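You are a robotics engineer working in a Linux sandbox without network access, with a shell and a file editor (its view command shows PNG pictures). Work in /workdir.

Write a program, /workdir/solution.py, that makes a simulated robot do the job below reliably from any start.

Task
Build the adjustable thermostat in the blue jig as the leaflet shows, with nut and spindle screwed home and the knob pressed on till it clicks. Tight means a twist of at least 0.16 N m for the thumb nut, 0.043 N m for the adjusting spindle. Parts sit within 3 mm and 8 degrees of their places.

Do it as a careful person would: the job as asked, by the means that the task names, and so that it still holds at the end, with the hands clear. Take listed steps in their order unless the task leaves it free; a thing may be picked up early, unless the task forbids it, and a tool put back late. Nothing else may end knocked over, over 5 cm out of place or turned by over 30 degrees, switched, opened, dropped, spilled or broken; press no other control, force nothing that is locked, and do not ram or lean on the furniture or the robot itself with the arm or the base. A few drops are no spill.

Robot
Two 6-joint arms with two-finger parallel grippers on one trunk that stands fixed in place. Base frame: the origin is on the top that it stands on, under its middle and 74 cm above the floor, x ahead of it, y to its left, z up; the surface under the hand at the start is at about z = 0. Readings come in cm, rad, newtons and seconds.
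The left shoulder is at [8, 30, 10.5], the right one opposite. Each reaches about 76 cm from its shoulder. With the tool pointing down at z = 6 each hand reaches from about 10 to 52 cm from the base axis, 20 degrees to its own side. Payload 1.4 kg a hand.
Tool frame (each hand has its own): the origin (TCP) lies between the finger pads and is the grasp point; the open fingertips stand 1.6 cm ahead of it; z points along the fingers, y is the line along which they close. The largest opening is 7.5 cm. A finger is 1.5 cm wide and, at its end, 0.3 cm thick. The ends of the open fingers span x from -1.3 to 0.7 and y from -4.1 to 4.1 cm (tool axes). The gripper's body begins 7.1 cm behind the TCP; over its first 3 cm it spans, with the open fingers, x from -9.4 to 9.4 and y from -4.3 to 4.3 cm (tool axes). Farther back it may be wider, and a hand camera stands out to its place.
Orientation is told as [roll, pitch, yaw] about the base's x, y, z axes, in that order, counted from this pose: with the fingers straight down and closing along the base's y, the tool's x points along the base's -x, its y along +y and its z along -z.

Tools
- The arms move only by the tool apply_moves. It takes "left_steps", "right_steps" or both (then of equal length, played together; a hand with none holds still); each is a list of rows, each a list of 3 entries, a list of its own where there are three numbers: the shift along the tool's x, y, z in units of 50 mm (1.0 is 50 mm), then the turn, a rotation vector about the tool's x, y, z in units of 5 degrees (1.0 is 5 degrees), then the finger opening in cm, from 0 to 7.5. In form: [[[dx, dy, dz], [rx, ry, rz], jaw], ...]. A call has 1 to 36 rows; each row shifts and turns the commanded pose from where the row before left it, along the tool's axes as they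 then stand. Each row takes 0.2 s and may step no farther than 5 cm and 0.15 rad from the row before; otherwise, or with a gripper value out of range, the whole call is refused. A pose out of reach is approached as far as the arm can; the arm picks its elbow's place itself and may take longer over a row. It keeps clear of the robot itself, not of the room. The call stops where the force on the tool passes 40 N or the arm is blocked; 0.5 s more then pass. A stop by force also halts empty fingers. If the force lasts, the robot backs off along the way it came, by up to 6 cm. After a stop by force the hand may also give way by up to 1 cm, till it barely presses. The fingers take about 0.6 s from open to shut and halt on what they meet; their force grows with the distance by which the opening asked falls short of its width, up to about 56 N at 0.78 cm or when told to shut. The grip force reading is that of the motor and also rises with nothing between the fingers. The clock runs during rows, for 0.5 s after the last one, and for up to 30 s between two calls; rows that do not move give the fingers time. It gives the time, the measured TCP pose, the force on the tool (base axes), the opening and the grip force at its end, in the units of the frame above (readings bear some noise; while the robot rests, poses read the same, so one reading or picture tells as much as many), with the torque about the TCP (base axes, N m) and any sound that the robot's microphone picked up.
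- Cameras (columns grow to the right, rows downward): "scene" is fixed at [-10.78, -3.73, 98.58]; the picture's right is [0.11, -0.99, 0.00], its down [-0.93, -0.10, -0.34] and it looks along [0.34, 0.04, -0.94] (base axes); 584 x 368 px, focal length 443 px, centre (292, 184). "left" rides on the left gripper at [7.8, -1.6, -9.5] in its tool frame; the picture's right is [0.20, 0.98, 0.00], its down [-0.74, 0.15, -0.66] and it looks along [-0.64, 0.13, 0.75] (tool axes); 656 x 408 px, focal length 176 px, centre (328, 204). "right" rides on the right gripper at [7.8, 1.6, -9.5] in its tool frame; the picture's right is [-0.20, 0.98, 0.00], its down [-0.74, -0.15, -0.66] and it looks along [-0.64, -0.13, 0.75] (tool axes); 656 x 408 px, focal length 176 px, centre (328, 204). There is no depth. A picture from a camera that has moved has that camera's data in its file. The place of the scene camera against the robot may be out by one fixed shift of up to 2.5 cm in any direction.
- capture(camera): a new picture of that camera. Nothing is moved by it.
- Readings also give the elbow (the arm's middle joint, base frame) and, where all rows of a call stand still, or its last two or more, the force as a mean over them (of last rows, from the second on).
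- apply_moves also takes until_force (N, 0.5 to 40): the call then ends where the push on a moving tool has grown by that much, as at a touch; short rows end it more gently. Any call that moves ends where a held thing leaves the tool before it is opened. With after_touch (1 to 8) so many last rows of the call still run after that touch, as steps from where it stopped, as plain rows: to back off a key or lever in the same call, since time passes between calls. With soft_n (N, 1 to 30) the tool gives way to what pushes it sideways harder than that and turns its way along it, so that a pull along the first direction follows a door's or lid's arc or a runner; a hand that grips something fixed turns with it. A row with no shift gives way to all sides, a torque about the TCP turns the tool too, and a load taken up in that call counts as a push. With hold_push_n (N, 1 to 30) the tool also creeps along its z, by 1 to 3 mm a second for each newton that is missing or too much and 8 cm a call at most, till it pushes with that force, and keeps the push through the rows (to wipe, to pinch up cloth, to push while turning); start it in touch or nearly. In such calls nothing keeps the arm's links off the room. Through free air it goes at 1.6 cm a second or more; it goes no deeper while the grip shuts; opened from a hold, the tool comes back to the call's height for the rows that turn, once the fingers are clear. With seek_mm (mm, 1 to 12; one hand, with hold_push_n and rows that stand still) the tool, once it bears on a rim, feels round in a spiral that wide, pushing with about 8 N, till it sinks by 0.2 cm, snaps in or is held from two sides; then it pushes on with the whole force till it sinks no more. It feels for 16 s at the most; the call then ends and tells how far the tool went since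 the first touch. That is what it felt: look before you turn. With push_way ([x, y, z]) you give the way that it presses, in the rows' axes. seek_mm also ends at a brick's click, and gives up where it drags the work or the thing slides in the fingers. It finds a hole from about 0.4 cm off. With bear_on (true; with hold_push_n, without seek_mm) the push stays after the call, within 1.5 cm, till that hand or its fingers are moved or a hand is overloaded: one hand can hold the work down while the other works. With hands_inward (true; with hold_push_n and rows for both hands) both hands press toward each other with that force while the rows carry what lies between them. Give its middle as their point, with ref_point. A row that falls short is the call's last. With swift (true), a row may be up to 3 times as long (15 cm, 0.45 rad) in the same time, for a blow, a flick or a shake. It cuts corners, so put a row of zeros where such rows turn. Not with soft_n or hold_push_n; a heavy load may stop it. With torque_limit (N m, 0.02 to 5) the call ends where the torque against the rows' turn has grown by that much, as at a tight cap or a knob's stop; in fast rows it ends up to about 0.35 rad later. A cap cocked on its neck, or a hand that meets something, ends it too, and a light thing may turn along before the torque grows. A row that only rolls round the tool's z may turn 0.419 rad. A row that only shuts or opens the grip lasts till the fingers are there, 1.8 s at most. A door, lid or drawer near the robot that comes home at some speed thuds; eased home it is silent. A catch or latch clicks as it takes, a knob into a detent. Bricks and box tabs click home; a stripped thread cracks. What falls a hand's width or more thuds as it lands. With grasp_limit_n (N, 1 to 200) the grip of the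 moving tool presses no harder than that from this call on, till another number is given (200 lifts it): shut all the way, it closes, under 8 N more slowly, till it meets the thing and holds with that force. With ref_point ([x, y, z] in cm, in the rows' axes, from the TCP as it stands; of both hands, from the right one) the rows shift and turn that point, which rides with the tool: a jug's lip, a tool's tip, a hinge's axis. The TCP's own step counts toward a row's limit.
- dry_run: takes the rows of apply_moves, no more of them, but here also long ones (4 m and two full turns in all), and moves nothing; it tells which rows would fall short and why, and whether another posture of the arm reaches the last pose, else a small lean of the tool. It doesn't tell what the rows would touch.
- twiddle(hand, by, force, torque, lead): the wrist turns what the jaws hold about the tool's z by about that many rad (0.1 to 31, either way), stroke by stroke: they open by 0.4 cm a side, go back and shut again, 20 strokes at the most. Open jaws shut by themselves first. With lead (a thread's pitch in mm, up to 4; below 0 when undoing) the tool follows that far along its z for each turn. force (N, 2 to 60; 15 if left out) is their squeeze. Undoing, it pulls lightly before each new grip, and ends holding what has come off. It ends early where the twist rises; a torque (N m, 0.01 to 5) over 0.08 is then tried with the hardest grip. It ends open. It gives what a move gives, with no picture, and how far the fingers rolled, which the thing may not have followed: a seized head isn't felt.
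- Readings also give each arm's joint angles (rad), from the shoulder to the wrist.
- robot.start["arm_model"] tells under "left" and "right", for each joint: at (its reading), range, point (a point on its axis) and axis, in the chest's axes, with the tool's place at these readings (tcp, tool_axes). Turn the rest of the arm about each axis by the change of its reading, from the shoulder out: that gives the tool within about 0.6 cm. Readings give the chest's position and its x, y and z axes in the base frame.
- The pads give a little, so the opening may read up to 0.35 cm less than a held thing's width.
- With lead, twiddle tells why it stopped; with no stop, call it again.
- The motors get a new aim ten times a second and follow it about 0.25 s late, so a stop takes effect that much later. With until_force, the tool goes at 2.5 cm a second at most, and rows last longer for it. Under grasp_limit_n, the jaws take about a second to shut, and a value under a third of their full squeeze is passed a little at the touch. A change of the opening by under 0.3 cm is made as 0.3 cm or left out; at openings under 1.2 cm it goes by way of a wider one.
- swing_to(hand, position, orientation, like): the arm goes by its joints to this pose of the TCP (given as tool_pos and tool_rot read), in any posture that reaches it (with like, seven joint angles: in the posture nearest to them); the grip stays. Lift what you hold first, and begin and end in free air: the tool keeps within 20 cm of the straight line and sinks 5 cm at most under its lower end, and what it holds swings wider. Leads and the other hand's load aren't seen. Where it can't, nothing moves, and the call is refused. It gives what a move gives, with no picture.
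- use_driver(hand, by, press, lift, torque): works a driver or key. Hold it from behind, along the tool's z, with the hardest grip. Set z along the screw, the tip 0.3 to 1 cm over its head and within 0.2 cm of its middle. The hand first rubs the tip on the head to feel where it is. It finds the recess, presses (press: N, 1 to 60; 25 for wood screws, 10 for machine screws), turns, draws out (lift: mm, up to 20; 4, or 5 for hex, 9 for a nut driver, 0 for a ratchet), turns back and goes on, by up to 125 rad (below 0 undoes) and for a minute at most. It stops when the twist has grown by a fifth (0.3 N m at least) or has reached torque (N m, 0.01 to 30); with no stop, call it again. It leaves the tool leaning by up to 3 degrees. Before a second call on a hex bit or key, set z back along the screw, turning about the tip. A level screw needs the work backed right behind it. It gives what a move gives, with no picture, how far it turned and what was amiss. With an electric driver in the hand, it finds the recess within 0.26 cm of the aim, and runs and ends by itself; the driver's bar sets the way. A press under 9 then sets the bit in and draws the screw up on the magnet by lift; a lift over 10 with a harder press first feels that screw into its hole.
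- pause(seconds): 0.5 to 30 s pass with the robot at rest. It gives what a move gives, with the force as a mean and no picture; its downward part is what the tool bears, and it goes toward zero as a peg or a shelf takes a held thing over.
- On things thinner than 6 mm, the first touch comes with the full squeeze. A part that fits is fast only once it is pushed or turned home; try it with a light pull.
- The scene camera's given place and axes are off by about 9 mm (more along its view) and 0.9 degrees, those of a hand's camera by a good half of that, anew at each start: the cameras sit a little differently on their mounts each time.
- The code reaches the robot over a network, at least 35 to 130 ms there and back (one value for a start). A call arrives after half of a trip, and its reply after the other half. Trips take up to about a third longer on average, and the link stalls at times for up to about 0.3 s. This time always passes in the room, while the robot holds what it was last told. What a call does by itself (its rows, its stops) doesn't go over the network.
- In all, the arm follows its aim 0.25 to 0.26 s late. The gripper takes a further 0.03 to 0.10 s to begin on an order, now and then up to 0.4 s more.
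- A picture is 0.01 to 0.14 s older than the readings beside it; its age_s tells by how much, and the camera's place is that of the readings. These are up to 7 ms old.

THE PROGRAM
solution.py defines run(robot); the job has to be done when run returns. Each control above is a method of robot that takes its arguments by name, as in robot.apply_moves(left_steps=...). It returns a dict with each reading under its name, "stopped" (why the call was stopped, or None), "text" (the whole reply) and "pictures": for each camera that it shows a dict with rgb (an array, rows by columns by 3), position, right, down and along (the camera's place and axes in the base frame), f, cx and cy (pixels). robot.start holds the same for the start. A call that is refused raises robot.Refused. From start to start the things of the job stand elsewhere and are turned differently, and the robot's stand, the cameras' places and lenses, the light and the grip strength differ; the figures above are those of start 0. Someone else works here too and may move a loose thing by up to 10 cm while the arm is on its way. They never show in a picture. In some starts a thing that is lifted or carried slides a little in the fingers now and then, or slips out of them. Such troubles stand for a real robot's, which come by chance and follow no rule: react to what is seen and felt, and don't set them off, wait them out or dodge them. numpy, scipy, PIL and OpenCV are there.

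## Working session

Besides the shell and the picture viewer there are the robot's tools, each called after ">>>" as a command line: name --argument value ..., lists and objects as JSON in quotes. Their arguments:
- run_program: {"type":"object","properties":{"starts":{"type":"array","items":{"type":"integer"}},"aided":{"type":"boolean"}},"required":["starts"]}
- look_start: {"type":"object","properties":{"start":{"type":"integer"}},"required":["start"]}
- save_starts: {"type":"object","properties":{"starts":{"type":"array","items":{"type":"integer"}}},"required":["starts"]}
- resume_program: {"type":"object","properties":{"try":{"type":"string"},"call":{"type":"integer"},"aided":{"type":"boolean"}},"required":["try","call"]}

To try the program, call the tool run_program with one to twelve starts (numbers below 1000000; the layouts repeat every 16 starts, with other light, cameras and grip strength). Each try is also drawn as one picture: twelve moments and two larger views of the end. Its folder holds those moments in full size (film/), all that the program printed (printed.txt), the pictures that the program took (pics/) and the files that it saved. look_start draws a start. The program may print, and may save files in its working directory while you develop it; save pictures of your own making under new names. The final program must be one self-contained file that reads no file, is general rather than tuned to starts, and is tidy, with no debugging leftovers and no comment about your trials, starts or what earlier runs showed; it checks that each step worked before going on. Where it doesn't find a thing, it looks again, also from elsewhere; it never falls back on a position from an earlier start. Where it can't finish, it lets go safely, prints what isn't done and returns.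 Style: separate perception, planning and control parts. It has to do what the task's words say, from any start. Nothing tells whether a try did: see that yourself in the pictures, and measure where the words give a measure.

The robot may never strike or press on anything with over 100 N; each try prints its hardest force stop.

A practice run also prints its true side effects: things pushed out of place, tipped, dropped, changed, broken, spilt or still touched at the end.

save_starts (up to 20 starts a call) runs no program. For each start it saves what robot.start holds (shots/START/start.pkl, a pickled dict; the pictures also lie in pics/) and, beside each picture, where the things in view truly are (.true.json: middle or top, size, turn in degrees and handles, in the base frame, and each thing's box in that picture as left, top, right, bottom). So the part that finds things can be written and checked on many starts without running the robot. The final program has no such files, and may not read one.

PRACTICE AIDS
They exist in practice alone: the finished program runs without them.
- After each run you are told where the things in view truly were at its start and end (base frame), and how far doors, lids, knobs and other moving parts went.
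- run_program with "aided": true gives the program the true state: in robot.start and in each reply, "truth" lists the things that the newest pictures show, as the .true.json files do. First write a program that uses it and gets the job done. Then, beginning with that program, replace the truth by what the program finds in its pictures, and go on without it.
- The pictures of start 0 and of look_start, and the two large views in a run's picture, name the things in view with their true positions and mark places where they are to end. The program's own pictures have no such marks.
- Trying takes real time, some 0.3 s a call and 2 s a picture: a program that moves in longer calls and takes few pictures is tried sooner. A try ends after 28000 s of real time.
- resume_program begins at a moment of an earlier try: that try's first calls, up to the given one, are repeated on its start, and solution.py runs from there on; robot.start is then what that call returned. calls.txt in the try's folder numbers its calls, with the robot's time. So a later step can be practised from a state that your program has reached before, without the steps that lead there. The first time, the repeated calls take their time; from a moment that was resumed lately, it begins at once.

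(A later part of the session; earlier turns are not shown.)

```bash
cd /workdir && cat src/h_plan.py src/i_job.py
```

```text
from g_scene import *
# =============================================================================
# Planning: grips, viewpoints and routes
# =============================================================================

Grip = collections.namedtuple("Grip", "hand width lean")
Transfer = collections.namedtuple("Transfer", "merit arm hold width goal")

ALONG, ACROSS, QUARTERS = (0, np.pi), (np.pi / 2, -np.pi / 2), np.arange(4) * np.pi / 2
ANY_TURN = np.arange(24) * np.pi / 12
# Where the pads may meet each part: x, z, how far the fingertips reach past that, the width, the hand's yaws.
CONTACTS = {
    "bracket": [(STUD_X, 2.3, 0.8, 0.49, QUARTERS), (3.3, 2.1, 0.7, 1.2, ALONG), (3.3, 2.1, 0.7, 0.69, ACROSS)],
    "bimetal": [(x, 0.06, 0.3, 1.38 - 0.054 * x, ALONG) for x in (1.9, 2.2, 2.5)] + [(0.3, 0.06, 0.3, 1.8, ALONG)],
    "copper": [(x, 0.06, 0.28, 1.8, ALONG) for x in (0.0, 0.3, 0.55)],
    "brass": [(x, 0.06, 0.28, 1.8, ALONG) for x in (0.15, 0.4, 0.65)],
    "bridge": [(x, 0.1, 0.3, 1.8, ALONG) for x in (2.2, 2.5, 2.8, 3.1, 3.4)],
    "tube": [(0, 1.55, 0.5, 0.85, (0,))], "pin": [(0, 1.0, 0.33, 0.4, (0,))],
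    "spacer": [(0, 0.42, 0.33, 2.21, (0,))], "ring": [(0, 0.25, 0.25, 2.42, (0,))],
    "washer": [(0, 0.09, 0.1, 1.41, (0,))], "nut": [(0, 0.9, 0.42, 2.4, (0,))],
    "knob": [(0, 0.9, 0.6, 2.56, (0,))], "spindle": [(0, 2.5, 0.42, 1.8, (0,))],
}
PAD_PLACE = {"nut": 0.0, "spindle": 0.0, "knob": 0.0, "pin": 0.4, "tube": 0.25}      # along the tool's x
PARKED = np.array([0.0, -0.5, 2.2, 0.05, np.pi / 2, 0.0])
LEANS = (0.0, 0.17, -0.17, 0.35, -0.35, 0.52, -0.52)
STEEP_LEANS = tuple(sign * np.pi / 36 * k for k in range(9, 15) for sign in (1, -1))
SPARE_GAP = 0.8       # how much wider than a part the fingers open
ROUTE_MARGIN = 1.5


def raised(poses, height):
    return pose(height * UP) @ poses


def turns_of(name):
    """The turns about its axis that leave a part as it was."""
    return ANY_TURN if name in ROUND else QUARTERS if name == "tube" else np.zeros(1)


def finger_room(points, gap):
    """How near points in the tool frame come to the fingers."""
    return min(shape.distance(points - [0, side * gap / 2, 0], 1.0).min(initial=1.0)
               for shape, side in zip(FINGERS, (1, -1)))


def in_sight(solids, eye, points):
    """Which of the points none of the solids hides from the eye."""
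    return first_hits(solids, eye, unit(points - eye))[0] > np.linalg.norm(points - eye, axis=1) - 0.3


@functools.cache
def grips_for(name, leans):
    """Hand poses in the part's frame at which the fingers meet nothing but the contact."""
    grips = []
    for (x, z, bite, width, yaws), lean in itertools.product(CONTACTS[name], leans):
        middle = PAD_PLACE.get(name, 0.12)
        to_low_corner = 0.0 if name == "spindle" else -0.35 * np.clip(lean / 0.3, -1, 1)
        for yaw in yaws:
            hand = pose((x, 0, z), turn(yaw * UP) @ turn((0, lean, 0)) @ TOOL_DOWN)
            hand = hand @ pose((-middle - to_low_corner, 0, bite - TIP))
            if finger_room(carry(inverse(hand), SHAPES[name].edges[:, :3]), width + 0.1) > 0:
                grips.append(Grip(hand, width, lean))
    return grips


class Planner:
    """Finds postures and routes that keep the arms clear of the table, its things and each other."""

    def __init__(self, scene):
        self.scene, self.random = scene, np.random.default_rng(1)

    # ---- room ----

    def _gaps(self, points, things, within):
        """Each point's distance from the table and the things, up to a limit."""
        flat = points.reshape(-1, 3)
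        gaps = np.minimum(flat[:, 2], within)
        tree = cKDTree(flat, balanced_tree=False, compact_nodes=False)
        for thing in things:
            near = tree.query_ball_point(thing.middle, thing.shape.radius + within)
            if near:
                gaps[near] = np.minimum(gaps[near], thing.shape.distance(carry(inverse(thing.world), flat[near]), within))
        return gaps.reshape(points.shape[:-1])

    def _arm_room(self, arm, postures, company=None):
        """The room around the arm's links, with the other arm as it is or in each posture of `company`."""
        balls, other = arm.balls(postures), self.scene.rig.other(arm)
        hand, links = slice(len(HAND_BALLS) + 1), slice(len(HAND_BALLS), OWN_BASE.start)

        def apart(first, first_radii, second, second_radii):
            distance = np.linalg.norm(first[..., :, None, :] - second[..., None, :, :], axis=-1)
            return (distance - first_radii[:, None] - second_radii).min((-1, -2))
        return np.min([(self._gaps(balls[..., links, :], self.scene.obstacles, 8.0) - BALL_RADII[links]).min(-1),
                       (np.linalg.norm(balls[..., :2], axis=-1) - BALL_RADII).min(-1) - 4.0,
                       apart(balls[..., hand, :], BALL_RADII[hand], balls[..., OWN_BASE, :], BALL_RADII[OWN_BASE]),
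                       *(apart(balls, BALL_RADII, other.balls(q), BALL_RADII) for q in company or [other.q])], axis=0)

    def _things(self, but=None):
        held = [arm.load for arm in self.scene.rig.arms]
        return [thing for thing in self.scene.things + self.scene.obstacles if thing is not but and thing not in held]

    def room(self, arm, postures):
        """The room around the arm, its hand and its load in each posture."""
        points = hand_points(np.ceil(arm.gap * 2) / 2)[::2]
        if arm.load:
            points = np.vstack([points, carry(arm.load.local, arm.load.shape.edges[::12, :3])])
        gaps = self._gaps(carry_all(arm.hand_pose(postures), points), self._things(), 2 * ROUTE_MARGIN)
        return np.minimum(gaps.min(-1), self._arm_room(arm, postures))

    def _hand_room(self, hand, gap, things):
        """The room around a hand at work; parts of it that are far from the tips need more."""
        points = hand_points(round(gap, 1))
        outer = (self._gaps(carry(hand, points), things, 2.0) - 0.06 * (TIP - points[:, 2])).min()
        near = [carry(inverse(hand) @ thing.world, thing.shape.edges[::2, :3]) for thing in things
                if np.linalg.norm(thing.middle - hand[:3, 3]) < thing.shape.radius + 7]
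        return min(outer, finger_room(np.vstack(near), gap)) if near else outer

    # ---- grips ----

    def stance(self, arm, grip, part, places, rise):
        """The best of the part's poses to work at with this grip, as (merit, pose), or None."""
        hands, things, best = places @ grip.hand, self._things(part), None
        postures, margins = arm.posture(np.array([hands, raised(hands, rise)]))
        ease = np.minimum(margins.min(0), 0.3) - 0.04 * np.abs(postures[0, :, 5])
        usable = np.flatnonzero((margins.min(0) > 0.045) & (np.abs(hands[:, 2, 1]) < 0.1))
        if len(usable):
            ease[usable] += 0.1 * np.minimum(self._arm_room(arm, postures[:, usable], [PARKED]).min(0) - 1.5, 0) * 4
        for k in sorted(usable, key=lambda k: -ease[k]):
            if ease[k] < -0.6 or (best and ease[k] + 0.8 < best[0] + 0.02):
                break
            touching, hovering = (self._hand_room(raised(hands[k], lift), grip.width + SPARE_GAP, things)
                                  for lift in (0.0, 0.5))
            sights = carry(places[k], part.shape.edges[::8, :3])
            seen = in_sight(things, carry(hands[k], arm.camera.local[:3, 3]), sights).mean()
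            merit = ease[k] + 1.5 * min(touching, 0.2) + min(hovering, 0.5) - 0.5 * (1 - seen)
            if touching > -0.09 and hovering > 0.12 and (best is None or merit > best[0]):
                best = (merit, places[k])
        return best

    def transfer(self, part, start, goal, rise, leans=LEANS, arms=None):
        """The best way to take the part from its start to the goal in one grip, or None."""
        turns = np.array([pose(rotation=angle) for angle in turns_of(part.name)])
        best = None
        for grip, arm in itertools.product(grips_for(part.name, leans), arms or self.scene.rig.arms):
            awkward = 0.8 * abs(grip.lean)
            if best and 2.2 - awkward < best.merit:
                continue
            pick = self.stance(arm, grip, part, start @ turns, 2.0)
            place = pick and self.stance(arm, grip, part, goal @ turns, rise)
            if place and (best is None or pick[0] + place[0] - awkward > best.merit):
                spin = inverse(start) @ pick[1]
                best = Transfer(pick[0] + place[0] - awkward, arm, spin @ grip.hand, grip.width, place[1] @ inverse(spin))
        return best

    # ---- viewpoints ----

    def viewpoint(self, arm, sights, distances, elevations, merit=None, company=()):
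        """A route to a posture from which the arm's camera sees these points well, or None.

        `company` are poses that the other hand is going to take meanwhile."""
        count, uniform, target, other = 12000, self.random.uniform, sights.mean(0), self.scene.rig.other(arm)
        azimuth, elevation = uniform(-np.pi, np.pi, count), uniform(*elevations, count)
        towards = np.c_[np.cos(elevation) * np.cos(azimuth), np.cos(elevation) * np.sin(azimuth), np.sin(elevation)]
        eyes = target + towards * uniform(*distances, count)[:, None]
        leans = Rotation.from_rotvec(self.random.normal(0, 0.45, (count, 3)) * [1, 1, 0]).as_matrix()
        cameras = np.tile(np.eye(4), (count, 1, 1))
        cameras[:, :3, :3] = leans @ turns_about(UP, uniform(-np.pi, np.pi, count)) @ TOOL_DOWN @ arm.camera.local[:3, :3]
        cameras[:, :3, 3] = eyes
        x, y, depth = np.einsum("na,nab->bn", target - eyes, cameras[:, :3, :3])
        postures, margins = arm.posture(cameras @ inverse(arm.camera.local))
        framed = (np.abs(x) < 1.2 * depth) & (np.abs(y) < 0.75 * depth)
        past_hand = (y < -0.4 * depth) | (np.abs(x) > (0.75 + 0.04 * arm.gap) * depth + 0.55 * y)
        usable = np.flatnonzero(framed & past_hand & (margins > 0.06))
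        worth = -0.05 * np.linalg.norm(eyes - target, axis=1) - 0.03 * depth - 0.08 * np.abs(postures - arm.q).max(1)
        worth = worth + (merit(towards) if merit else 0)
        theirs = [other.q] + [other.posture(hand)[0] for hand in company]
        usable = usable[self._arm_room(arm, postures[usable], theirs) > ROUTE_MARGIN]
        usable = usable[np.argsort(-worth[usable])[:400]]
        usable = usable[self.room(arm, postures[usable]) > ROUTE_MARGIN][:60] if len(usable) else usable
        standing = self._things() + [self.scene.trunk, *other.links, other.foot]
        moments = [standing + other.solids_at(hand) for hand in company or [other.hand.world]]
        for k in usable:
            worth[k] += 3.0 * np.mean([in_sight(solids, eyes[k], sights) for solids in moments])
        for k in usable[np.argsort(-worth[usable])[:8]]:
            if "no clear posture" not in arm.objection(postures[k:k + 1]):
                route = self.route(arm, postures[k], 15)
                if route:
                    return route
        return None

    # ---- routes ----

    def _is_clear(self, arm, stations):
        legs = [np.linspace(a, b, int(np.abs(b - a) @ [45, 45, 35, 25, 20, 12] / 2.0) + 2) for a, b in zip(stations, stations[1:])]
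        postures = np.vstack(legs)
        tips = arm.hand_pose(postures)[:, :3, 3]
        room = self.room(arm, postures)
        needed = ROUTE_MARGIN
        for end in (0, -1):
            needed = np.minimum(needed, min(0.7 * room[end], room[end] - 0.1) + 0.15 * np.linalg.norm(tips - tips[end], axis=1))
        return (room >= needed).all() and not arm.objection(postures[np.linspace(1, len(postures) - 1, 24).astype(int)])

    def route(self, arm, goal, tries=150):
        """Postures that lead the arm to the goal posture: straight, over the top, or by a random way."""
        start, back, limits = arm.q, -np.eye(6)[1], arm.kinematics.range
        routes = [[goal]] + [[start + back * lift] * (lift > 0) + [goal + back * sink] * (sink > 0) + [goal]
                             for lift, sink in itertools.product((0, 0.12, 0.25, 0.45), repeat=2) if lift + sink]
        routes.sort(key=lambda route: np.linalg.norm(np.diff([start, *route], axis=0), axis=1).sum())
        for size in np.linspace(0.15, 0.7, tries):
            lift, sink = self.random.choice((0.1, 0.25), 2)
            way = (start + goal) / 2 + back * 0.4 + self.random.normal(0, size, 6)
            routes.append([start + back * lift, way, goal + back * sink, goal])
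        for route in routes:
            inside = all(((limits[:, 0] + 0.04 < q) & (q < limits[:, 1] - 0.04)).all() for q in route[:-1])
            if inside and self._is_clear(arm, [start, *route]):
                return route
        return None
from h_plan import *
# =============================================================================
# Planning: the job, step by step
# =============================================================================

# Each part goes over or into the mouth of a guide.  Heights count from the bracket's foot: that of the
# part's seat, that at which it is let go, and that at which it is clear of everything.
Step = collections.namedtuple("Step", "name guide mouth seat release clear")
STUD, SLEEVE, SHAFT = (STUD_X, 0, STUD_TOP), (0, 0, 2.08), (0, 0, 4.68)
STEPS = (Step("bracket", "jig", (0, 0, 2.19), 0.0, 0.0, 0.3),
         Step("bimetal", "bracket", STUD, 0.5, 0.9, 4.2),
         Step("pin", "bimetal", (CUP_X, 0, CUP_TOP), 0.65, 0.75, 2.8),
         Step("tube", "bracket", STUD, 0.62, 1.4, 4.2),
         Step("spacer", "tube", SLEEVE, 0.62, 1.5, 4.2),
         Step("copper", "tube", SLEEVE, 1.24, 1.6, 4.2),
         Step("spacer", "tube", SLEEVE, 1.36, 1.85, 4.2),
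         Step("brass", "tube", SLEEVE, 1.98, 2.28, 4.2),
         Step("spacer", "tube", SLEEVE, 2.1, 2.28, 4.2),
         Step("bridge", "bracket", STUD, 2.75, 2.9, 4.2),
         Step("washer", "bracket", STUD, 2.94, 3.4, 4.2),
         Step("nut", "bracket", STUD, 3.11, 3.7, 4.2),
         Step("spindle", "bridge", (BUSH_X, 0, BUSH_TOP), 2.45, 2.5, 4.3),
         Step("ring", "spindle", SHAFT, 5.45, 6.05, 7.2),
         Step("knob", "spindle", SHAFT, 5.87, 6.5, 7.2))

OVERVIEW = np.array([0.4, -0.2, 1.7, 1.4, np.pi / 2, 0.4])
MIRRORED = np.array([-1, 1, 1, 1, 1, -1])
GRIP_FORCE = 20.0
ROUGH = np.array([0.12, 0.12, 0.15, 0.03, 0.03, 0.03])
GRIPPING = np.array([0.06, 0.03, 0.05, 0.015, 0.025, 0.025])


class Job:
    def __init__(self, robot):
        self.scene = Scene(robot)
        self.rig, self.belief, self.planner = self.scene.rig, self.scene.belief, Planner(self.scene)
        self.stack = []

    # ---- getting about ----

    def go(self, arm, posture):
        route = self.planner.route(arm, posture)
        if not route:
            raise Setback(f"there is no clear way for the {arm.side} arm")
        arm.glide(route)

    def park(self, arm):
        if np.abs(arm.q - PARKED).max() > 0.1:
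            self.go(arm, PARKED)

    def go_over(self, arm, hand, heights):
        """Takes the hand to the first of these heights over the pose that is in easy reach."""
        postures, margins = arm.posture(np.array([raised(hand, height) for height in heights]))
        self.go(arm, postures[np.argmax(np.minimum(margins, 0.06))])

    def rise(self, arm, height):
        """Lifts the hand straight up, at first in fine steps."""
        start = arm.hand.world
        for lift in (0.35, 0.8):
            arm.settle(arm.hand, raised(start, lift), np.array([0.06, 0.06, 0.2, 0.03, 0.03, 0.03]), 2)
        postures, margins = arm.posture(np.array([raised(start, lift) for lift in np.linspace(0.8, height, 6)]))
        arm.glide([arm.q + postures[max(0, (margins > 0.04).sum() - 1)] - postures[0]], pace=1.0)

    # ---- getting to know the table ----

    def set_up(self):
        stills = []
        for arm, mirror in zip(self.rig.arms, (1, MIRRORED)):
            arm.relax()
            arm.glide([arm.q - 0.35 * np.eye(6)[1], PARKED])
            for gap in (MAX_GAP, 3.0, 0.0):
                arm.open(gap)
                self.scene.fit_fingers(arm)
        for arm, mirror in zip(self.rig.arms, (1, MIRRORED)):
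            arm.glide([OVERVIEW * mirror])
        stills = [Still(arm.view(), self.scene.robot_solids) for arm in self.rig.arms]
        for name, where in find_fixtures(stills).items():
            self.scene.add_fixture(name, where)
        self.scene.look(*self.rig.arms)
        jig = self.scene.fixtures["jig"].place
        self.scene.obstacles = [Frame(pose(jig + (20, 9, 0), SQUARE_ON - 0.1), None, SHAPES["leaflet"]),
                                Frame(pose(jig + (4, -45, 0)), None, Shape([block(-9, 9, -6, 6, 0, 10)], 3.0))]
        return stills

    def survey(self):
        stills = []
        for arm, side in zip(self.rig.arms, (1, -1)):
            self.park(self.rig.other(arm))
            for x, y in ((24, 2), (40, 6), (40, 22), (26, 18), (28, 34), (12, 14)):
                route = self.planner.viewpoint(arm, np.array([[x, side * y, 1.5]]), (19, 27), (1.0, 1.5))
                if route:
                    arm.glide(route)
                    view = arm.view()
                    self.scene.fit([view])
                    stills.append(Still(view, self.scene.robot_solids))
        return stills

    # ---- handling ----

    def guide(self, step):
        return next(thing for thing in (self.scene.fixtures["jig"], *self.stack) if thing.name == step.guide)

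    @property
    def foot(self):
        """The pose of the bracket, or of its place in the jig."""
        return self.stack[0].world if self.stack else self.scene.fixtures["jig"].world @ pose(JIG_FLOOR * UP)

    def mouth(self, step):
        """Where the guide's mouth is, in the bracket's axes."""
        return carry(inverse(self.foot) @ self.guide(step).world, step.mouth)

    def on_guide(self, step, height, aligned=False):
        """The pose of the step's part at this height; `aligned` turns it like the square tube."""
        yaw = wrap(yaw_of(inverse(self.foot) @ self.guide(step).world), np.pi / 2) if step.guide == "tube" else 0.0
        return self.foot @ pose((*self.mouth(step)[:2], height), yaw * aligned)

    def servo(self, arm, frame, goal, tolerance, watchers, tries=4):
        """Moves and looks in turn till the frame is seen to be at the goal."""
        for _ in range(tries):
            arm.settle(frame, goal(), tolerance)
            self.scene.look(*watchers)
            if (np.abs(miss_of(frame, goal())) < 1.4 * tolerance).all():
                return True
        return False

    def pick(self, part, way):
        arm, tip = way.arm, Frame(pose(TIP * UP), way.arm.hand)
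        arm.open(way.width + SPARE_GAP)
        self.go_over(arm, part.world @ way.hold, (4.0, 3.0, 2.0))
        self.belief.widen(part, spread((0.1, 0.1, 0), 0), np.eye(3))
        fit = self.scene.look(arm)
        if fit.match(part) < 0.4:
            raise Setback(f"the {part.name} is not where it was")
        for height, tolerance in ((1.6, ROUGH), (0.7, ROUGH * [1, 0.5, 1, 1, 1, 1]), (0.0, GRIPPING)):
            self.servo(arm, tip, lambda: raised(part.world @ way.hold @ tip.local, height), tolerance, [arm])
        arm.shut(GRIP_FORCE)
        if abs(arm.gap - way.width + 0.1) > 0.3:
            raise Setback(f"the fingers missed the {part.name}")
        self.take(arm, part, way.hold)
        self.scene.look(arm)
        self.rise(arm, 3.0)

    def take(self, arm, part, hold):
        """Notes that the part is in the hand, which has squared it up between the pads."""
        twist = twist_between(hold, inverse(part.world) @ arm.hand.world) * [1, 0, 1, 1, 1, 0]
        part.parent, part.local, arm.load = arm.hand, inverse(hold @ pose(twist[:3], twist[3:])), part
        self.belief.reset(part, spread((0.08, 0.02, 0.06), (0.03, 0.03, 0.015)), arm.hand.world[:3, :3])

    def watch(self, arm, sights, hands):
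        """Brings the other hand's camera to where it sees these points from the side, while the arm works."""
        other, along = self.rig.other(arm), unit((arm.camera.place - sights.mean(0)) * [1, 1, 0])
        route = self.planner.viewpoint(other, sights, (10, 22), (0.15, 0.9), company=hands,
                                       merit=lambda towards: -0.8 * (towards @ along) ** 2 - 0.4 * towards[:, 2])
        if not route:
            return [arm]
        other.glide(route)
        return [arm, other]

    def place(self, part, way, step):
        arm, spin = way.arm, inverse(self.on_guide(step, step.release)) @ way.goal
        entry = self.mouth(step)[2]

        def goal(height, aligned=True):
            return self.on_guide(step, height, aligned) @ spin

        def hand_at(height):
            return goal(height) @ inverse(part.local)
        self.go_over(arm, hand_at(step.clear), (2.5, 1.8, 1.2))
        around = carry(self.on_guide(step, entry), [(0.5 * np.cos(a), 0.5 * np.sin(a), z) for a in QUARTERS for z in (-0.3, 0.3)])
        sights = np.vstack([around, carry(goal(entry + 0.2), part.shape.edges[::len(part.shape.edges) // 12, :3])])
        watchers = self.watch(arm, sights, [hand_at(entry + 0.2), hand_at(step.release)])
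        self.belief.widen(part, spread((0.1, 0.01, 0.1), (0.02, 0.05, 0.01)), arm.hand.world[:3, :3])
        self.scene.look(*watchers)
        yaw = 0.1 if part.name in ROUND else {"bracket": 0.007, "bridge": 0.012}.get(part.name, 0.025)
        fine, loose = np.array([0.025, 0.025, 0.08, 0.03, 0.03, yaw]), np.array([0.06, 0.06, 0.1, 0.04, 0.04, 1.5 * yaw])
        for height in np.arange(step.clear + 0.4, entry + 0.5, -0.9):
            self.servo(arm, part, lambda: goal(height), loose, watchers, 2)
        self.servo(arm, part, lambda: goal(entry + 0.18), fine, watchers, 6)
        rest = entry - 0.3 - step.release
        for height in np.linspace(entry - 0.3, step.release, int(rest / 0.9 + 1.8)) if rest > 0.15 else [step.release]:
            arm.settle(part, goal(height, height > step.release), np.r_[fine[:2] * (1.4 if height > entry - 0.5 else 2.4), loose[2:]], 4)
            self.loosen(part)
            self.scene.look(*watchers)
        return watchers, spin

    def loosen(self, part):
        """Allows for what a touch may have shifted."""
        self.belief.widen(part, spread(0.02, 0.01))
        for thing in self.stack:
            play = 0.03 if thing.name == "tube" else 0.005
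            self.belief.widen(thing, spread((0.015, 0.015, 0.004), (0.006, 0.004, play * (thing.name not in ROUND))))

    def release(self, part, way, step, watchers, spin):
        arm = way.arm
        arm.open(way.width + 0.6)
        arm.load = None
        self.scene.rest(part, self.on_guide(step, step.seat) @ spin, 0.04, 0.04,
                        self.stack[0] if self.stack else self.scene.fixtures["jig"])
        self.belief.widen(part, spread((0, 0, 0.05), (0.02, 0.02, 0)))
        self.rise(arm, step.clear + 1.5 - step.release)
        fit = self.scene.look(*watchers)
        self.stack.append(part)
        return fit

    def fit_part(self, step):
        part = next(part for part in self.scene.parts if part.name == step.name and part not in self.stack)
        way = self.planner.transfer(part, part.world, self.on_guide(step, step.release), step.clear + 1.0 - step.release,
                                    STEEP_LEANS if tilt_of(part.world) > 1 else LEANS)
        if way is None:
            raise Setback(f"no grip takes the {part.name} to its seat")
        spin = inverse(self.on_guide(step, step.release)) @ way.goal
        self.park(self.rig.other(way.arm))
        self.pick(part, way)
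        way = way._replace(goal=self.on_guide(step, step.release) @ spin)
        watchers, spin = self.place(part, way, step)
        self.release(part, way, step, watchers, spin)
```

```bash
cd /workdir && cat harness.py ed.py vw.py solution.py; nproc; free -g
```

```text
"""Development only: logging, overlays, checkpoints."""
import sys,os,pickle,time,json,glob,traceback
sys.path[:0]=['/workdir/src','/workdir']
import i_job
from i_job import *
np.set_printoptions(precision=2,suppress=True,linewidth=200)
T0=time.time()
class Proxy:
    def __init__(s,robot,calls=0): s.__dict__.update(robot=robot,calls=calls,start=robot.start,Refused=robot.Refused,truth={},last=robot.start); s.note(robot.start)
    def note(s,r):
        tr=r.get('truth') or []
        if isinstance(tr,dict): tr=tr.get('things',[])
        s.now=tr
        for t in tr:
            k=(t['name'],)+(tuple(np.round(t['centre'][:2])) if 'spacer' in t['name'] else ()); s.truth[k]=t
    def __getattr__(s,name):
        f=getattr(s.robot,name)
        def g(**k):
            s.calls+=1; r=f(**k); s.note(r)
            if 'time' in r: s.last=r
            if r.get('stopped'): log('STOP',name,r['stopped'])
            return r
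        return g
ROBOT=[None]; LOG=[None]
def log(*a,loud=False):
    if LOG[0] is None: LOG[0]=open('log.txt','w')
    r=ROBOT[0]; line=f"[{r.calls if r else 0} {time.time()-T0:.0f}s] "+' '.join(f'{x:.2f}' if isinstance(x,float) else str(x) for x in a)
    print(line,file=LOG[0],flush=True)
    if loud: print(line)
SH={**{k:v for k,v in SHAPES.items()},'f0':FINGERS[0],'f1':FINGERS[1]}; SHID={id(v):k for k,v in SH.items()}
class P(pickle.Pickler):
    def persistent_id(s,o):
        if isinstance(o,Proxy): return 'robot'
        if isinstance(o,Shape): return SHID.get(id(o))
class U(pickle.Unpickler):
    def persistent_load(s,k): return ROBOT[0] if k=='robot' else SH[k]
def save(name,o):
    with open(name,'wb') as f: P(f).dump(o)
def load(name):
    with open(name,'rb') as f: return U(f).load()
def overlay(c,focus=None,s=3,half=(75,60),dots=True):
    v=c.view; im=cv2.resize(v.rgb[:,:,::-1].astype('u1'),None,fx=s,fy=s,interpolation=cv2.INTER_CUBIC)
    if dots:
      for p,o,k,cl,u in zip(c.pixels,c.offsets,c.contrast,c.clear,c.usable):
        if not u: continue
        col=(0,255,0) if (abs(o)<.8 and k>9) else (0,0,255)
        if not cl: col=(255,255,0) if col[1] else (255,0,255)
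        cv2.circle(im,tuple(int(x) for x in ((p+.5)*s*16-8)),9,col,-1,cv2.LINE_AA,4)
    if focus is not None:
        x,y=np.clip(v.project(focus)[0],half,v.size-half).astype(int); im=im[(y-half[1])*s:(y+half[1])*s,(x-half[0])*s:(x+half[0])*s]
    return np.ascontiguousarray(im[::-1,::-1])
FOCUS=[None]; N=[0]
def wrap_method(cls,name,after=None,before=None):
    f=getattr(cls,name)
    def g(self,*a,**k):
        if before: before(self,*a,**k)
        t=time.time(); r=f(self,*a,**k)
        if after: after(self,r,time.time()-t,*a,**k)
        return r
    setattr(cls,name,g)
def sig(b,f): return np.sqrt(np.diag(b.of(f)))*[10,10,10,1e3,1e3,1e3]
MM=np.array([10,10,10,1e3,1e3,1e3])
def V(t): return '['+' '.join(f'{x:.1f}' for x in t[:3])+'|'+' '.join(f'{x:.0f}' for x in t[3:])+']'
def after_fit(s,fit,dt,views,*a,**k):
    N[0]+=1; p=FOCUS[0]; os.makedirs('dbg',exist_ok=True)
    ims=[overlay(c,p.middle,4) if p else overlay(c,None,2) for c in fit.contours]
    im=np.hstack(ims); cv2.putText(im,f'{N[0]} {p.name if p else ""}',(4,16),0,.6,(0,255,255),1); cv2.imwrite(f'dbg/{N[0]:04d}.jpg',im,[1,88])
    txt=' '.join(f'{b.name[:5]}={fit.match(b):.2f}/{fit.seen(b):.0f}' for b in ([p,s.fixtures['jig']] if p else list(s.fixtures.values())) if fit.seen(b))
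    hands=' '.join(a.side[0]+V(fit.moved[a.hand]*MM) for a in s.rig.arms if a.hand in fit.moved)
    log(f'  look{N[0]}',txt,hands,*(['part',V(fit.moved[p]*MM),'sig',V(sig(s.belief,p))] if p in fit.moved else []))
def before_fit(s,views,*a,**k):
    if CFG.get('keep'):
        os.makedirs('dbg',exist_ok=True)
        for v in views: v.__dict__.pop('tints',None); v.rgb=v.rgb.astype('u1')
        save(f'dbg/{N[0]+1:04d}.pkl',(s,views,FOCUS[0]))
        for v in views: v.rgb=v.rgb.astype('f4')
CFG={}
def instrument():
    wrap_method(Scene,'fit',after_fit,before_fit)
    wrap_method(Scene,'fit_fingers',lambda s,r,dt,arm:log('fingers',arm.side,arm.gap,r,arm.camera.local[:3,3],sig(s.belief,arm.camera).round(1)))
    st={}
    wrap_method(Arm,'settle',lambda s,r,dt,frame,goal,tol,*a:log('  settle',r,ROBOT[0].calls-st['n'],V(st['m']),'->',V(miss_of(frame,goal)*MM)),lambda s,frame,goal,*a:st.update(n=ROBOT[0].calls,m=miss_of(frame,goal)*MM))
    wrap_method(Arm,'shut',lambda s,r,dt,f:log('shut',s.gap,ROBOT[0].last[s.side+'_grasp_force']))
    wrap_method(Planner,'route',lambda s,r,dt,arm,goal,*a:log('route',arm.side,len(r or ''),f'{dt:.1f}s',arm.hand_pose(goal)[:3,3].round(1)))
    wrap_method(Planner,'viewpoint',lambda s,r,dt,arm,target,*a,**k:log('viewpoint',arm.side,f'{dt:.1f}s',target.mean(0),None if r is None else (arm.hand_pose(r[-1])@arm.camera.local)[:3,3]-target.mean(0)))
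    def tr(s,r,dt,part,start,*a,**k):
        log('transfer',part.name,start[:3,3],f'{dt:.1f}s',*([None] if r is None else [r.merit,r.arm.side,'contact',carry(r.hold,[0,0,TIP]),'toolz',(start@r.hold)[:3,2],'toolx',(start@r.hold)[:3,0],(r.goal@r.hold)[:3,0]]))
    wrap_method(Planner,'transfer',tr)
    wrap_method(Arm,'objection',lambda s,r,dt,p:r and log('objection',len(p),r[:230]))
    def pl(s,r,dt,step,**k):
        if not CFG.get('pulses'): return
        I=lambda v:' '.join(f'{x*1e3:5.1f}' for x in v); l=ROBOT[0].last
        log('      pulse',I(step),'|',I(s.q-st['q']),'| dz',I(s.dead_zone[(step>0).astype(int),np.arange(6)]/DEAD_ZONE/1e3),l[s.side+'_ft_force'])
    wrap_method(Arm,'_pulse',pl,lambda s,step:st.update(q=s.q.copy()))
    wrap_method(Job,'pick',None,lambda s,part,*a,**k:FOCUS.__setitem__(0,part))
NAMES={'thermostat bracket':'bracket','bimetal strip':'bimetal','ceramic push pin':'pin','ceramic spacer':'spacer','copper contact blade':'copper','brass contact blade':'brass','steel bridge':'bridge','washer':'washer','red stop ring':'ring','thumb nut':'nut','adjusting spindle':'spindle','black knob':'knob','square ceramic tube':'tube'}
def truth_pose(t):
    n=NAMES[t['name']]; c=np.array(t['centre'],float); y=np.radians(t['yaw'])
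    if n=='spindle' and t['tilt']>45: return pose([c[0],c[1],.9],y)@pose(rotation=[0,-np.pi/2,0])@pose([0,0,-2.34])
    return pose([c[0],c[1],1.4 if n=='brass' and t['foot_top_z'][0]>.5 else t['foot_top_z'][0]],y)@pose([-SHAPES[n].middle[0],0,0])
def start(robot,**cfg):
    CFG.update(cfg); instrument(); ROBOT[0]=Proxy(robot); return ROBOT[0]
def checkpoint(job,name):
    save(f'ck_{name}.pkl',(job,ROBOT[0].calls,ROBOT[0].truth)); log('CHECKPOINT',name,'call',ROBOT[0].calls,loud=True)
def resume(path):
    job,ROBOT[0].__dict__['calls'],ROBOT[0].__dict__['truth']=load(path); return job
def add_truth_parts(job,truth):
    jig=job.scene.fixtures['jig']; p=jig.place
    true=np.array([27.5 if p[0]>25 else 22.5,np.round((p[1]-1)/5)*5+1,0]); fix=jig.world@inverse(pose(true,-np.pi/2))
    for t in truth.values():
        if t['name'] in NAMES:
            part=job.scene.add_part(NAMES[t['name']],fix@truth_pose(t))
    return fix
def tell(r,side):
    log('REPLY',{k.replace(side+'_',''):v for k,v in r.items() if (k.startswith(side) and 'elbow' not in k) or k in('stopped','time','sound')})
    log('TEXT',' / '.join(l for l in r['text'].split('\n') if not l.startswith(('left_','right_','chest','time')))[:900])
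def truths(job,*names):
    r=ROBOT[0]; log('TRUTH',[(NAMES[t['name']],t['centre'],t['yaw'],t['tilt'],t['foot_top_z']) for t in r.now if NAMES.get(t['name']) in names])
def sub(path,a,b):
    s=open(path).read(); assert s.count(a)==1,(path,a,s.count(a)); open(path,'w').write(s.replace(a,b))
def between(path,a,b,new):
    s=open(path).read(); i=s.index(a); j=s.index(b,i) if b else len(s); open(path,'w').write(s[:i]+new+s[j:])
A,B,C,D,E_,F,G,H,I=('src/'+n+'.py' for n in 'a_geometry b_models c_fit d_find e_kinematics f_arm g_scene h_plan i_job'.split())
#!/usr/bin/env python3
"""vw.py out scale cols [rot] files...  (file[:x0,y0,x1,y1])"""
import sys,cv2,numpy as np
out,scale,cols=sys.argv[1],float(sys.argv[2]),int(sys.argv[3]); fs=sys.argv[4:]
rot=fs[0]=='rot'
if rot: fs=fs[1:]
ims=[]
for f in fs:
    c=None
    if ':' in f: f,c=f.split(':'); c=list(map(int,c.split(',')))
    im=cv2.imread(f)
    if c: im=im[c[1]:c[3],c[0]:c[2]]
    if rot: im=im[::-1,::-1]
    im=cv2.resize(im,None,fx=scale,fy=scale,interpolation=cv2.INTER_CUBIC)
    cv2.putText(im,f.split('/')[-1][:-4],(4,14),0,0.5,(0,255,255),1)
    ims.append(im)
H=max(i.shape[0] for i in ims);W=max(i.shape[1] for i in ims)
ims=[np.pad(i,((0,H-i.shape[0]),(0,W-i.shape[1]),(0,0))) for i in ims]
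while len(ims)%cols: ims.append(np.zeros_like(ims[0]))
cv2.imwrite('/workdir/v/'+out+'.png',np.vstack([np.hstack(ims[i:i+cols]) for i in range(0,len(ims),cols)]))
import sys; sys.path.insert(0,'/workdir')
from harness import *
DATA=[]
def run(robot):
    robot=start(robot,keep=True,pulses=False); job=resume('/workdir/runs/014_start5/ck_10.pkl'); self=job
    def rep(arm,tag):
        S=arm.side; l=robot.last; lag=(arm.kinematics.solve(arm.command)[0]+SAG-arm.q)
        DATA.append((tag,S,arm.q.copy(),lag,l[S+'_wrist_torque'],l[S+'_ft_force'],l[S+'_grasp_force'],arm.kinematics.jacobian(arm.q,arm.kinematics.tool_pose(arm.q)[:3,3]))); save('data.pkl',DATA)
        log(tag,'tip',carry(inverse(self.foot)@arm.hand.world,[0,0,TIP]),'q6',f'{arm.q[5]:.3f}','lag',(lag*1e3).round(),'T',l[S+'_wrist_torque'],'F',l[S+'_ft_force'],'grip',l[S+'_finger_gap'],l[S+'_grasp_force'],[v for k,v in l.items() if 'sound' in k or 'hear' in k])
    def screw(arm,part,step,width,bite,force,forces,n):
        tip=Frame(pose(TIP*UP),arm.hand); yaws=[]; home=False
        def regrip(f):
            yaw=yaw_of(arm.hand.world@pose(rotation=TOOL_DOWN)); self.scene.look(arm)
            self.servo(arm,tip,lambda:pose(part.place+bite*UP,turn(yaw*UP)@TOOL_DOWN),np.array([.05,.04,.1,.025,.025,.1]),[arm])
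            arm.shut(f)
        def letgo():
            arm.open(width+1.2); arm.load=None; self.scene.rest(part,self.on_guide(step,carry(inverse(self.foot),part.place)[2]),.03,0,self.stack[0]); self.belief.widen(part,spread((0,0,.1),(.02,.02,0)))
            self.loosen(part); self.scene.look(arm); log('part in bracket',carry(inverse(self.foot),part.place)); truths(job,part.name,'bracket')
            return next(t['yaw'] for t in robot.now if NAMES.get(t['name'])==part.name)
        def turn_by(a,press=.2):
            centre=self.on_guide(step,0)[:3,3]; h=arm.hand.world; yaw=yaw_of(h@pose(rotation=TOOL_DOWN))
            hh=pose((*centre[:2],h[2,3]-press),turn(yaw*UP)@TOOL_DOWN); arm.trace(arm.roll_path(hh,centre,-a,a*.013)[0])
        def back():
            qs,m=arm.roll_path(arm.hand.world,part.place,3.8,0); arm.trace(qs[:np.argmax((qs[:,5]>1.75)|(m<.06)) or None]); arm.relax()
        for stroke in range(n):
            if arm.jaw>0: back(); regrip(force)
            y0=yaw_of(arm.hand.world); turn_by((arm.q[5]+1.75)/1.02); rep(arm,'turn'); turned=np.degrees(wrap(y0-yaw_of(arm.hand.world)-3)+3)
            yaws.append(letgo())
            if len(yaws)>1:
                got=(yaws[-2]-yaws[-1]+30)%360-30; log('STROKE',stroke,'hand',turned,'part',got)
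                if got<turned-25: break
        back()
        for f in forces:
            regrip(f)
            for a in (.04,.1,.2): turn_by(a); rep(arm,f'test{f}')
            letgo()
        self.rise(arm,3); 
    try:
        for a in job.rig.arms: a.relax()
        step=STEPS[11]
        part = next(part for part in self.scene.parts if part.name == step.name and part not in self.stack)
        way = self.planner.transfer(part, part.world, self.on_guide(step, step.release), step.clear + 1.0 - step.release)
        spin = inverse(self.on_guide(step, step.release)) @ way.goal
        self.park(self.rig.other(way.arm)); self.pick(part, way); arm=way.arm
        way = way._replace(goal=self.on_guide(step, step.release) @ spin)
        watchers, spin = self.place(part, way, step)
        self.park(self.rig.other(arm))
        screw(arm,part,step,2.4,.5,10,(8,15,25,40),18); self.stack.append(part); checkpoint(job,'11')
        step=STEPS[12]; self.fit_part(step); part=self.stack.pop(); truths(job,'spindle','bracket'); checkpoint(job,'12a')
        arm=self.rig.arms[0]; self.park(self.rig.other(arm)); arm.open(3.0)
        self.go_over(arm,pose(part.place+(2.15+TIP)*UP,turn(-2.0*UP)@TOOL_DOWN),(3,2.5))
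        tip=Frame(pose(TIP*UP),arm.hand)
        for h in (3.6,2.9,2.15): self.servo(arm,tip,lambda:pose(part.place+h*UP,turn(-2*UP)@TOOL_DOWN),ROUGH,[arm])
        screw(arm,part,step,1.8,2.15,5,(3,6,12,25),14); self.stack.append(part); checkpoint(job,'12')
    except Exception: log(traceback.format_exc(),loud=True)
2
               total        used        free      shared  buff/cache   available
Mem:               3           0           3           0           0           3
Swap:              0           0           0
```

View /workdir/v/o1.png

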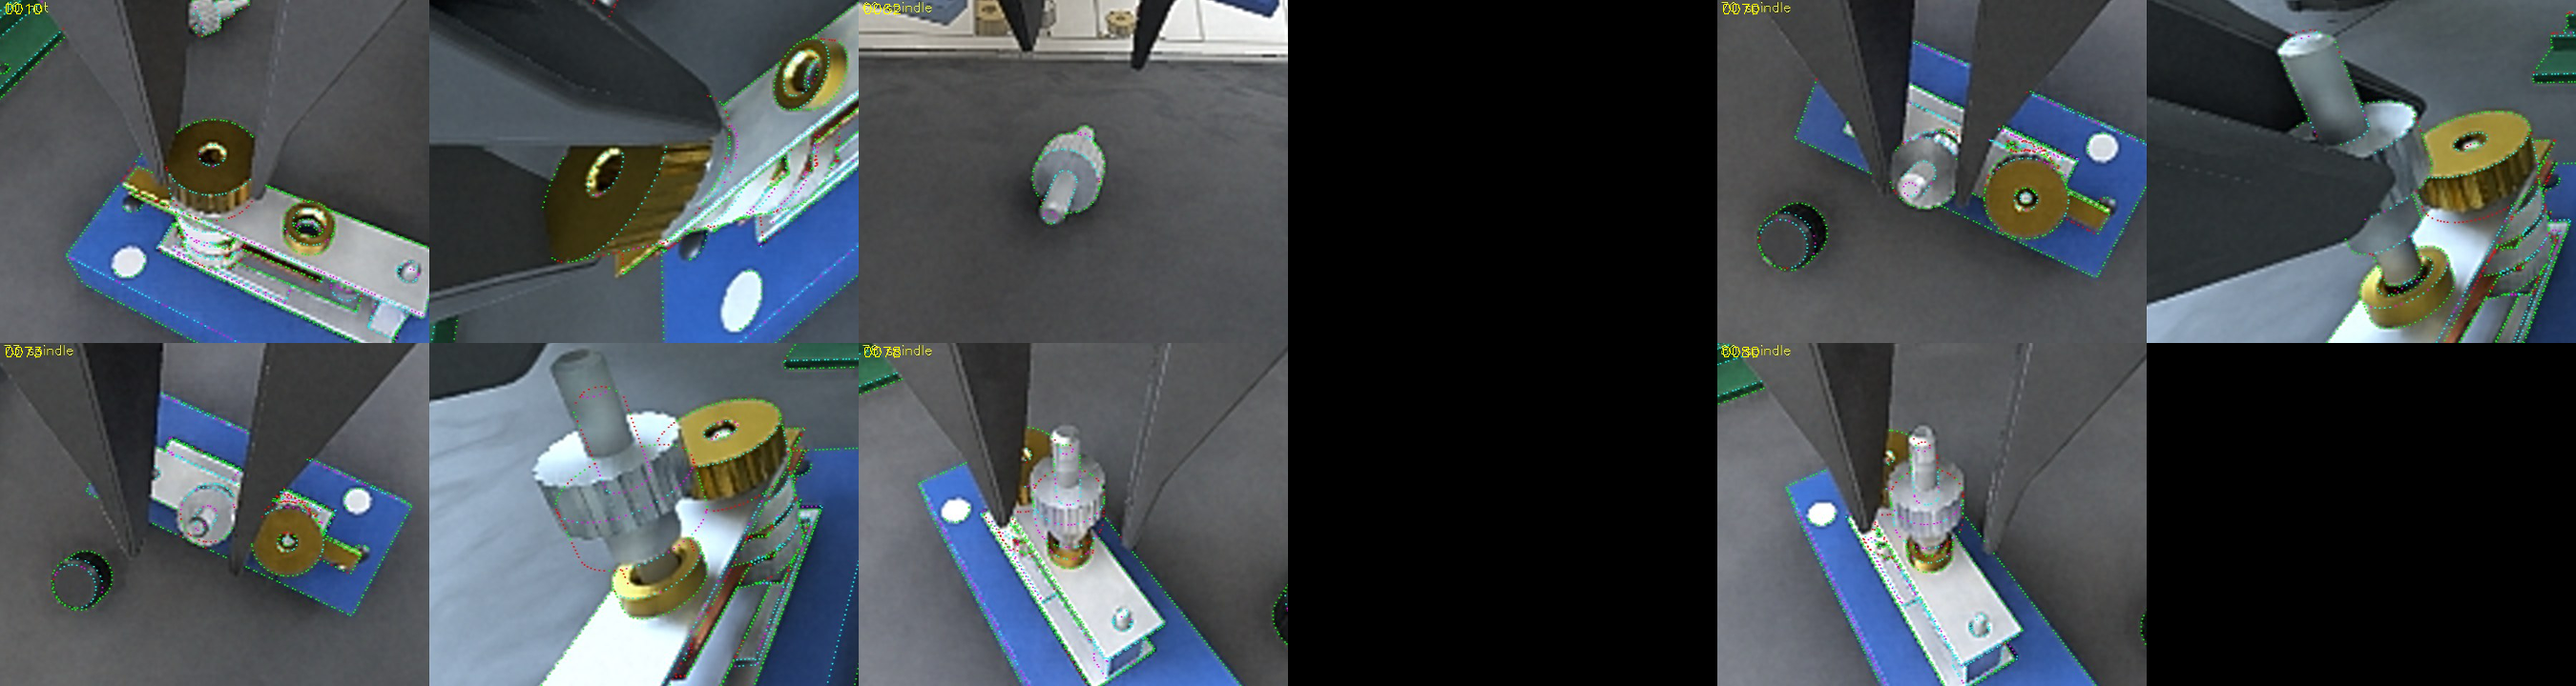

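```bash
cd /workdir && ls runs runs/018_start5 runs/011_start5 shots/5 shots/5/pics; ./vw.py s0 1.3 2 shots/0/pics/000_scene.png shots/3/pics/000_scene.png shots/7/pics/000_scene.png shots/9/pics/000_scene.png shots/14/pics/000_scene.png shots/15/pics/000_scene.png
```

```text
runs:
002_start1
003_start0
004_start0
005_start0
006_start0
007_start0
008_start0
009_start0
009_start5
010_start5
011_start5
011_start7
012_start5
013_start5
014_start5
015_start5
016_start5
017_start5
018_start5

runs/011_start5:
calls.txt
ck_survey.pkl
dbg
film
film.png
log.txt
pics
printed.txt
solution.py
stills.pkl

runs/018_start5:
calls.txt
ck_11.pkl
ck_12.pkl
ck_12a.pkl
data.pkl
dbg
film
film.png
log.txt
pics
printed.txt
solution.py

shots/5:
pics
start.pkl

shots/5/pics:
000_left.json
000_left.png
000_left.true.json
000_right.json
000_right.png
000_right.true.json
000_scene.json
000_scene.png
000_scene.true.json
```

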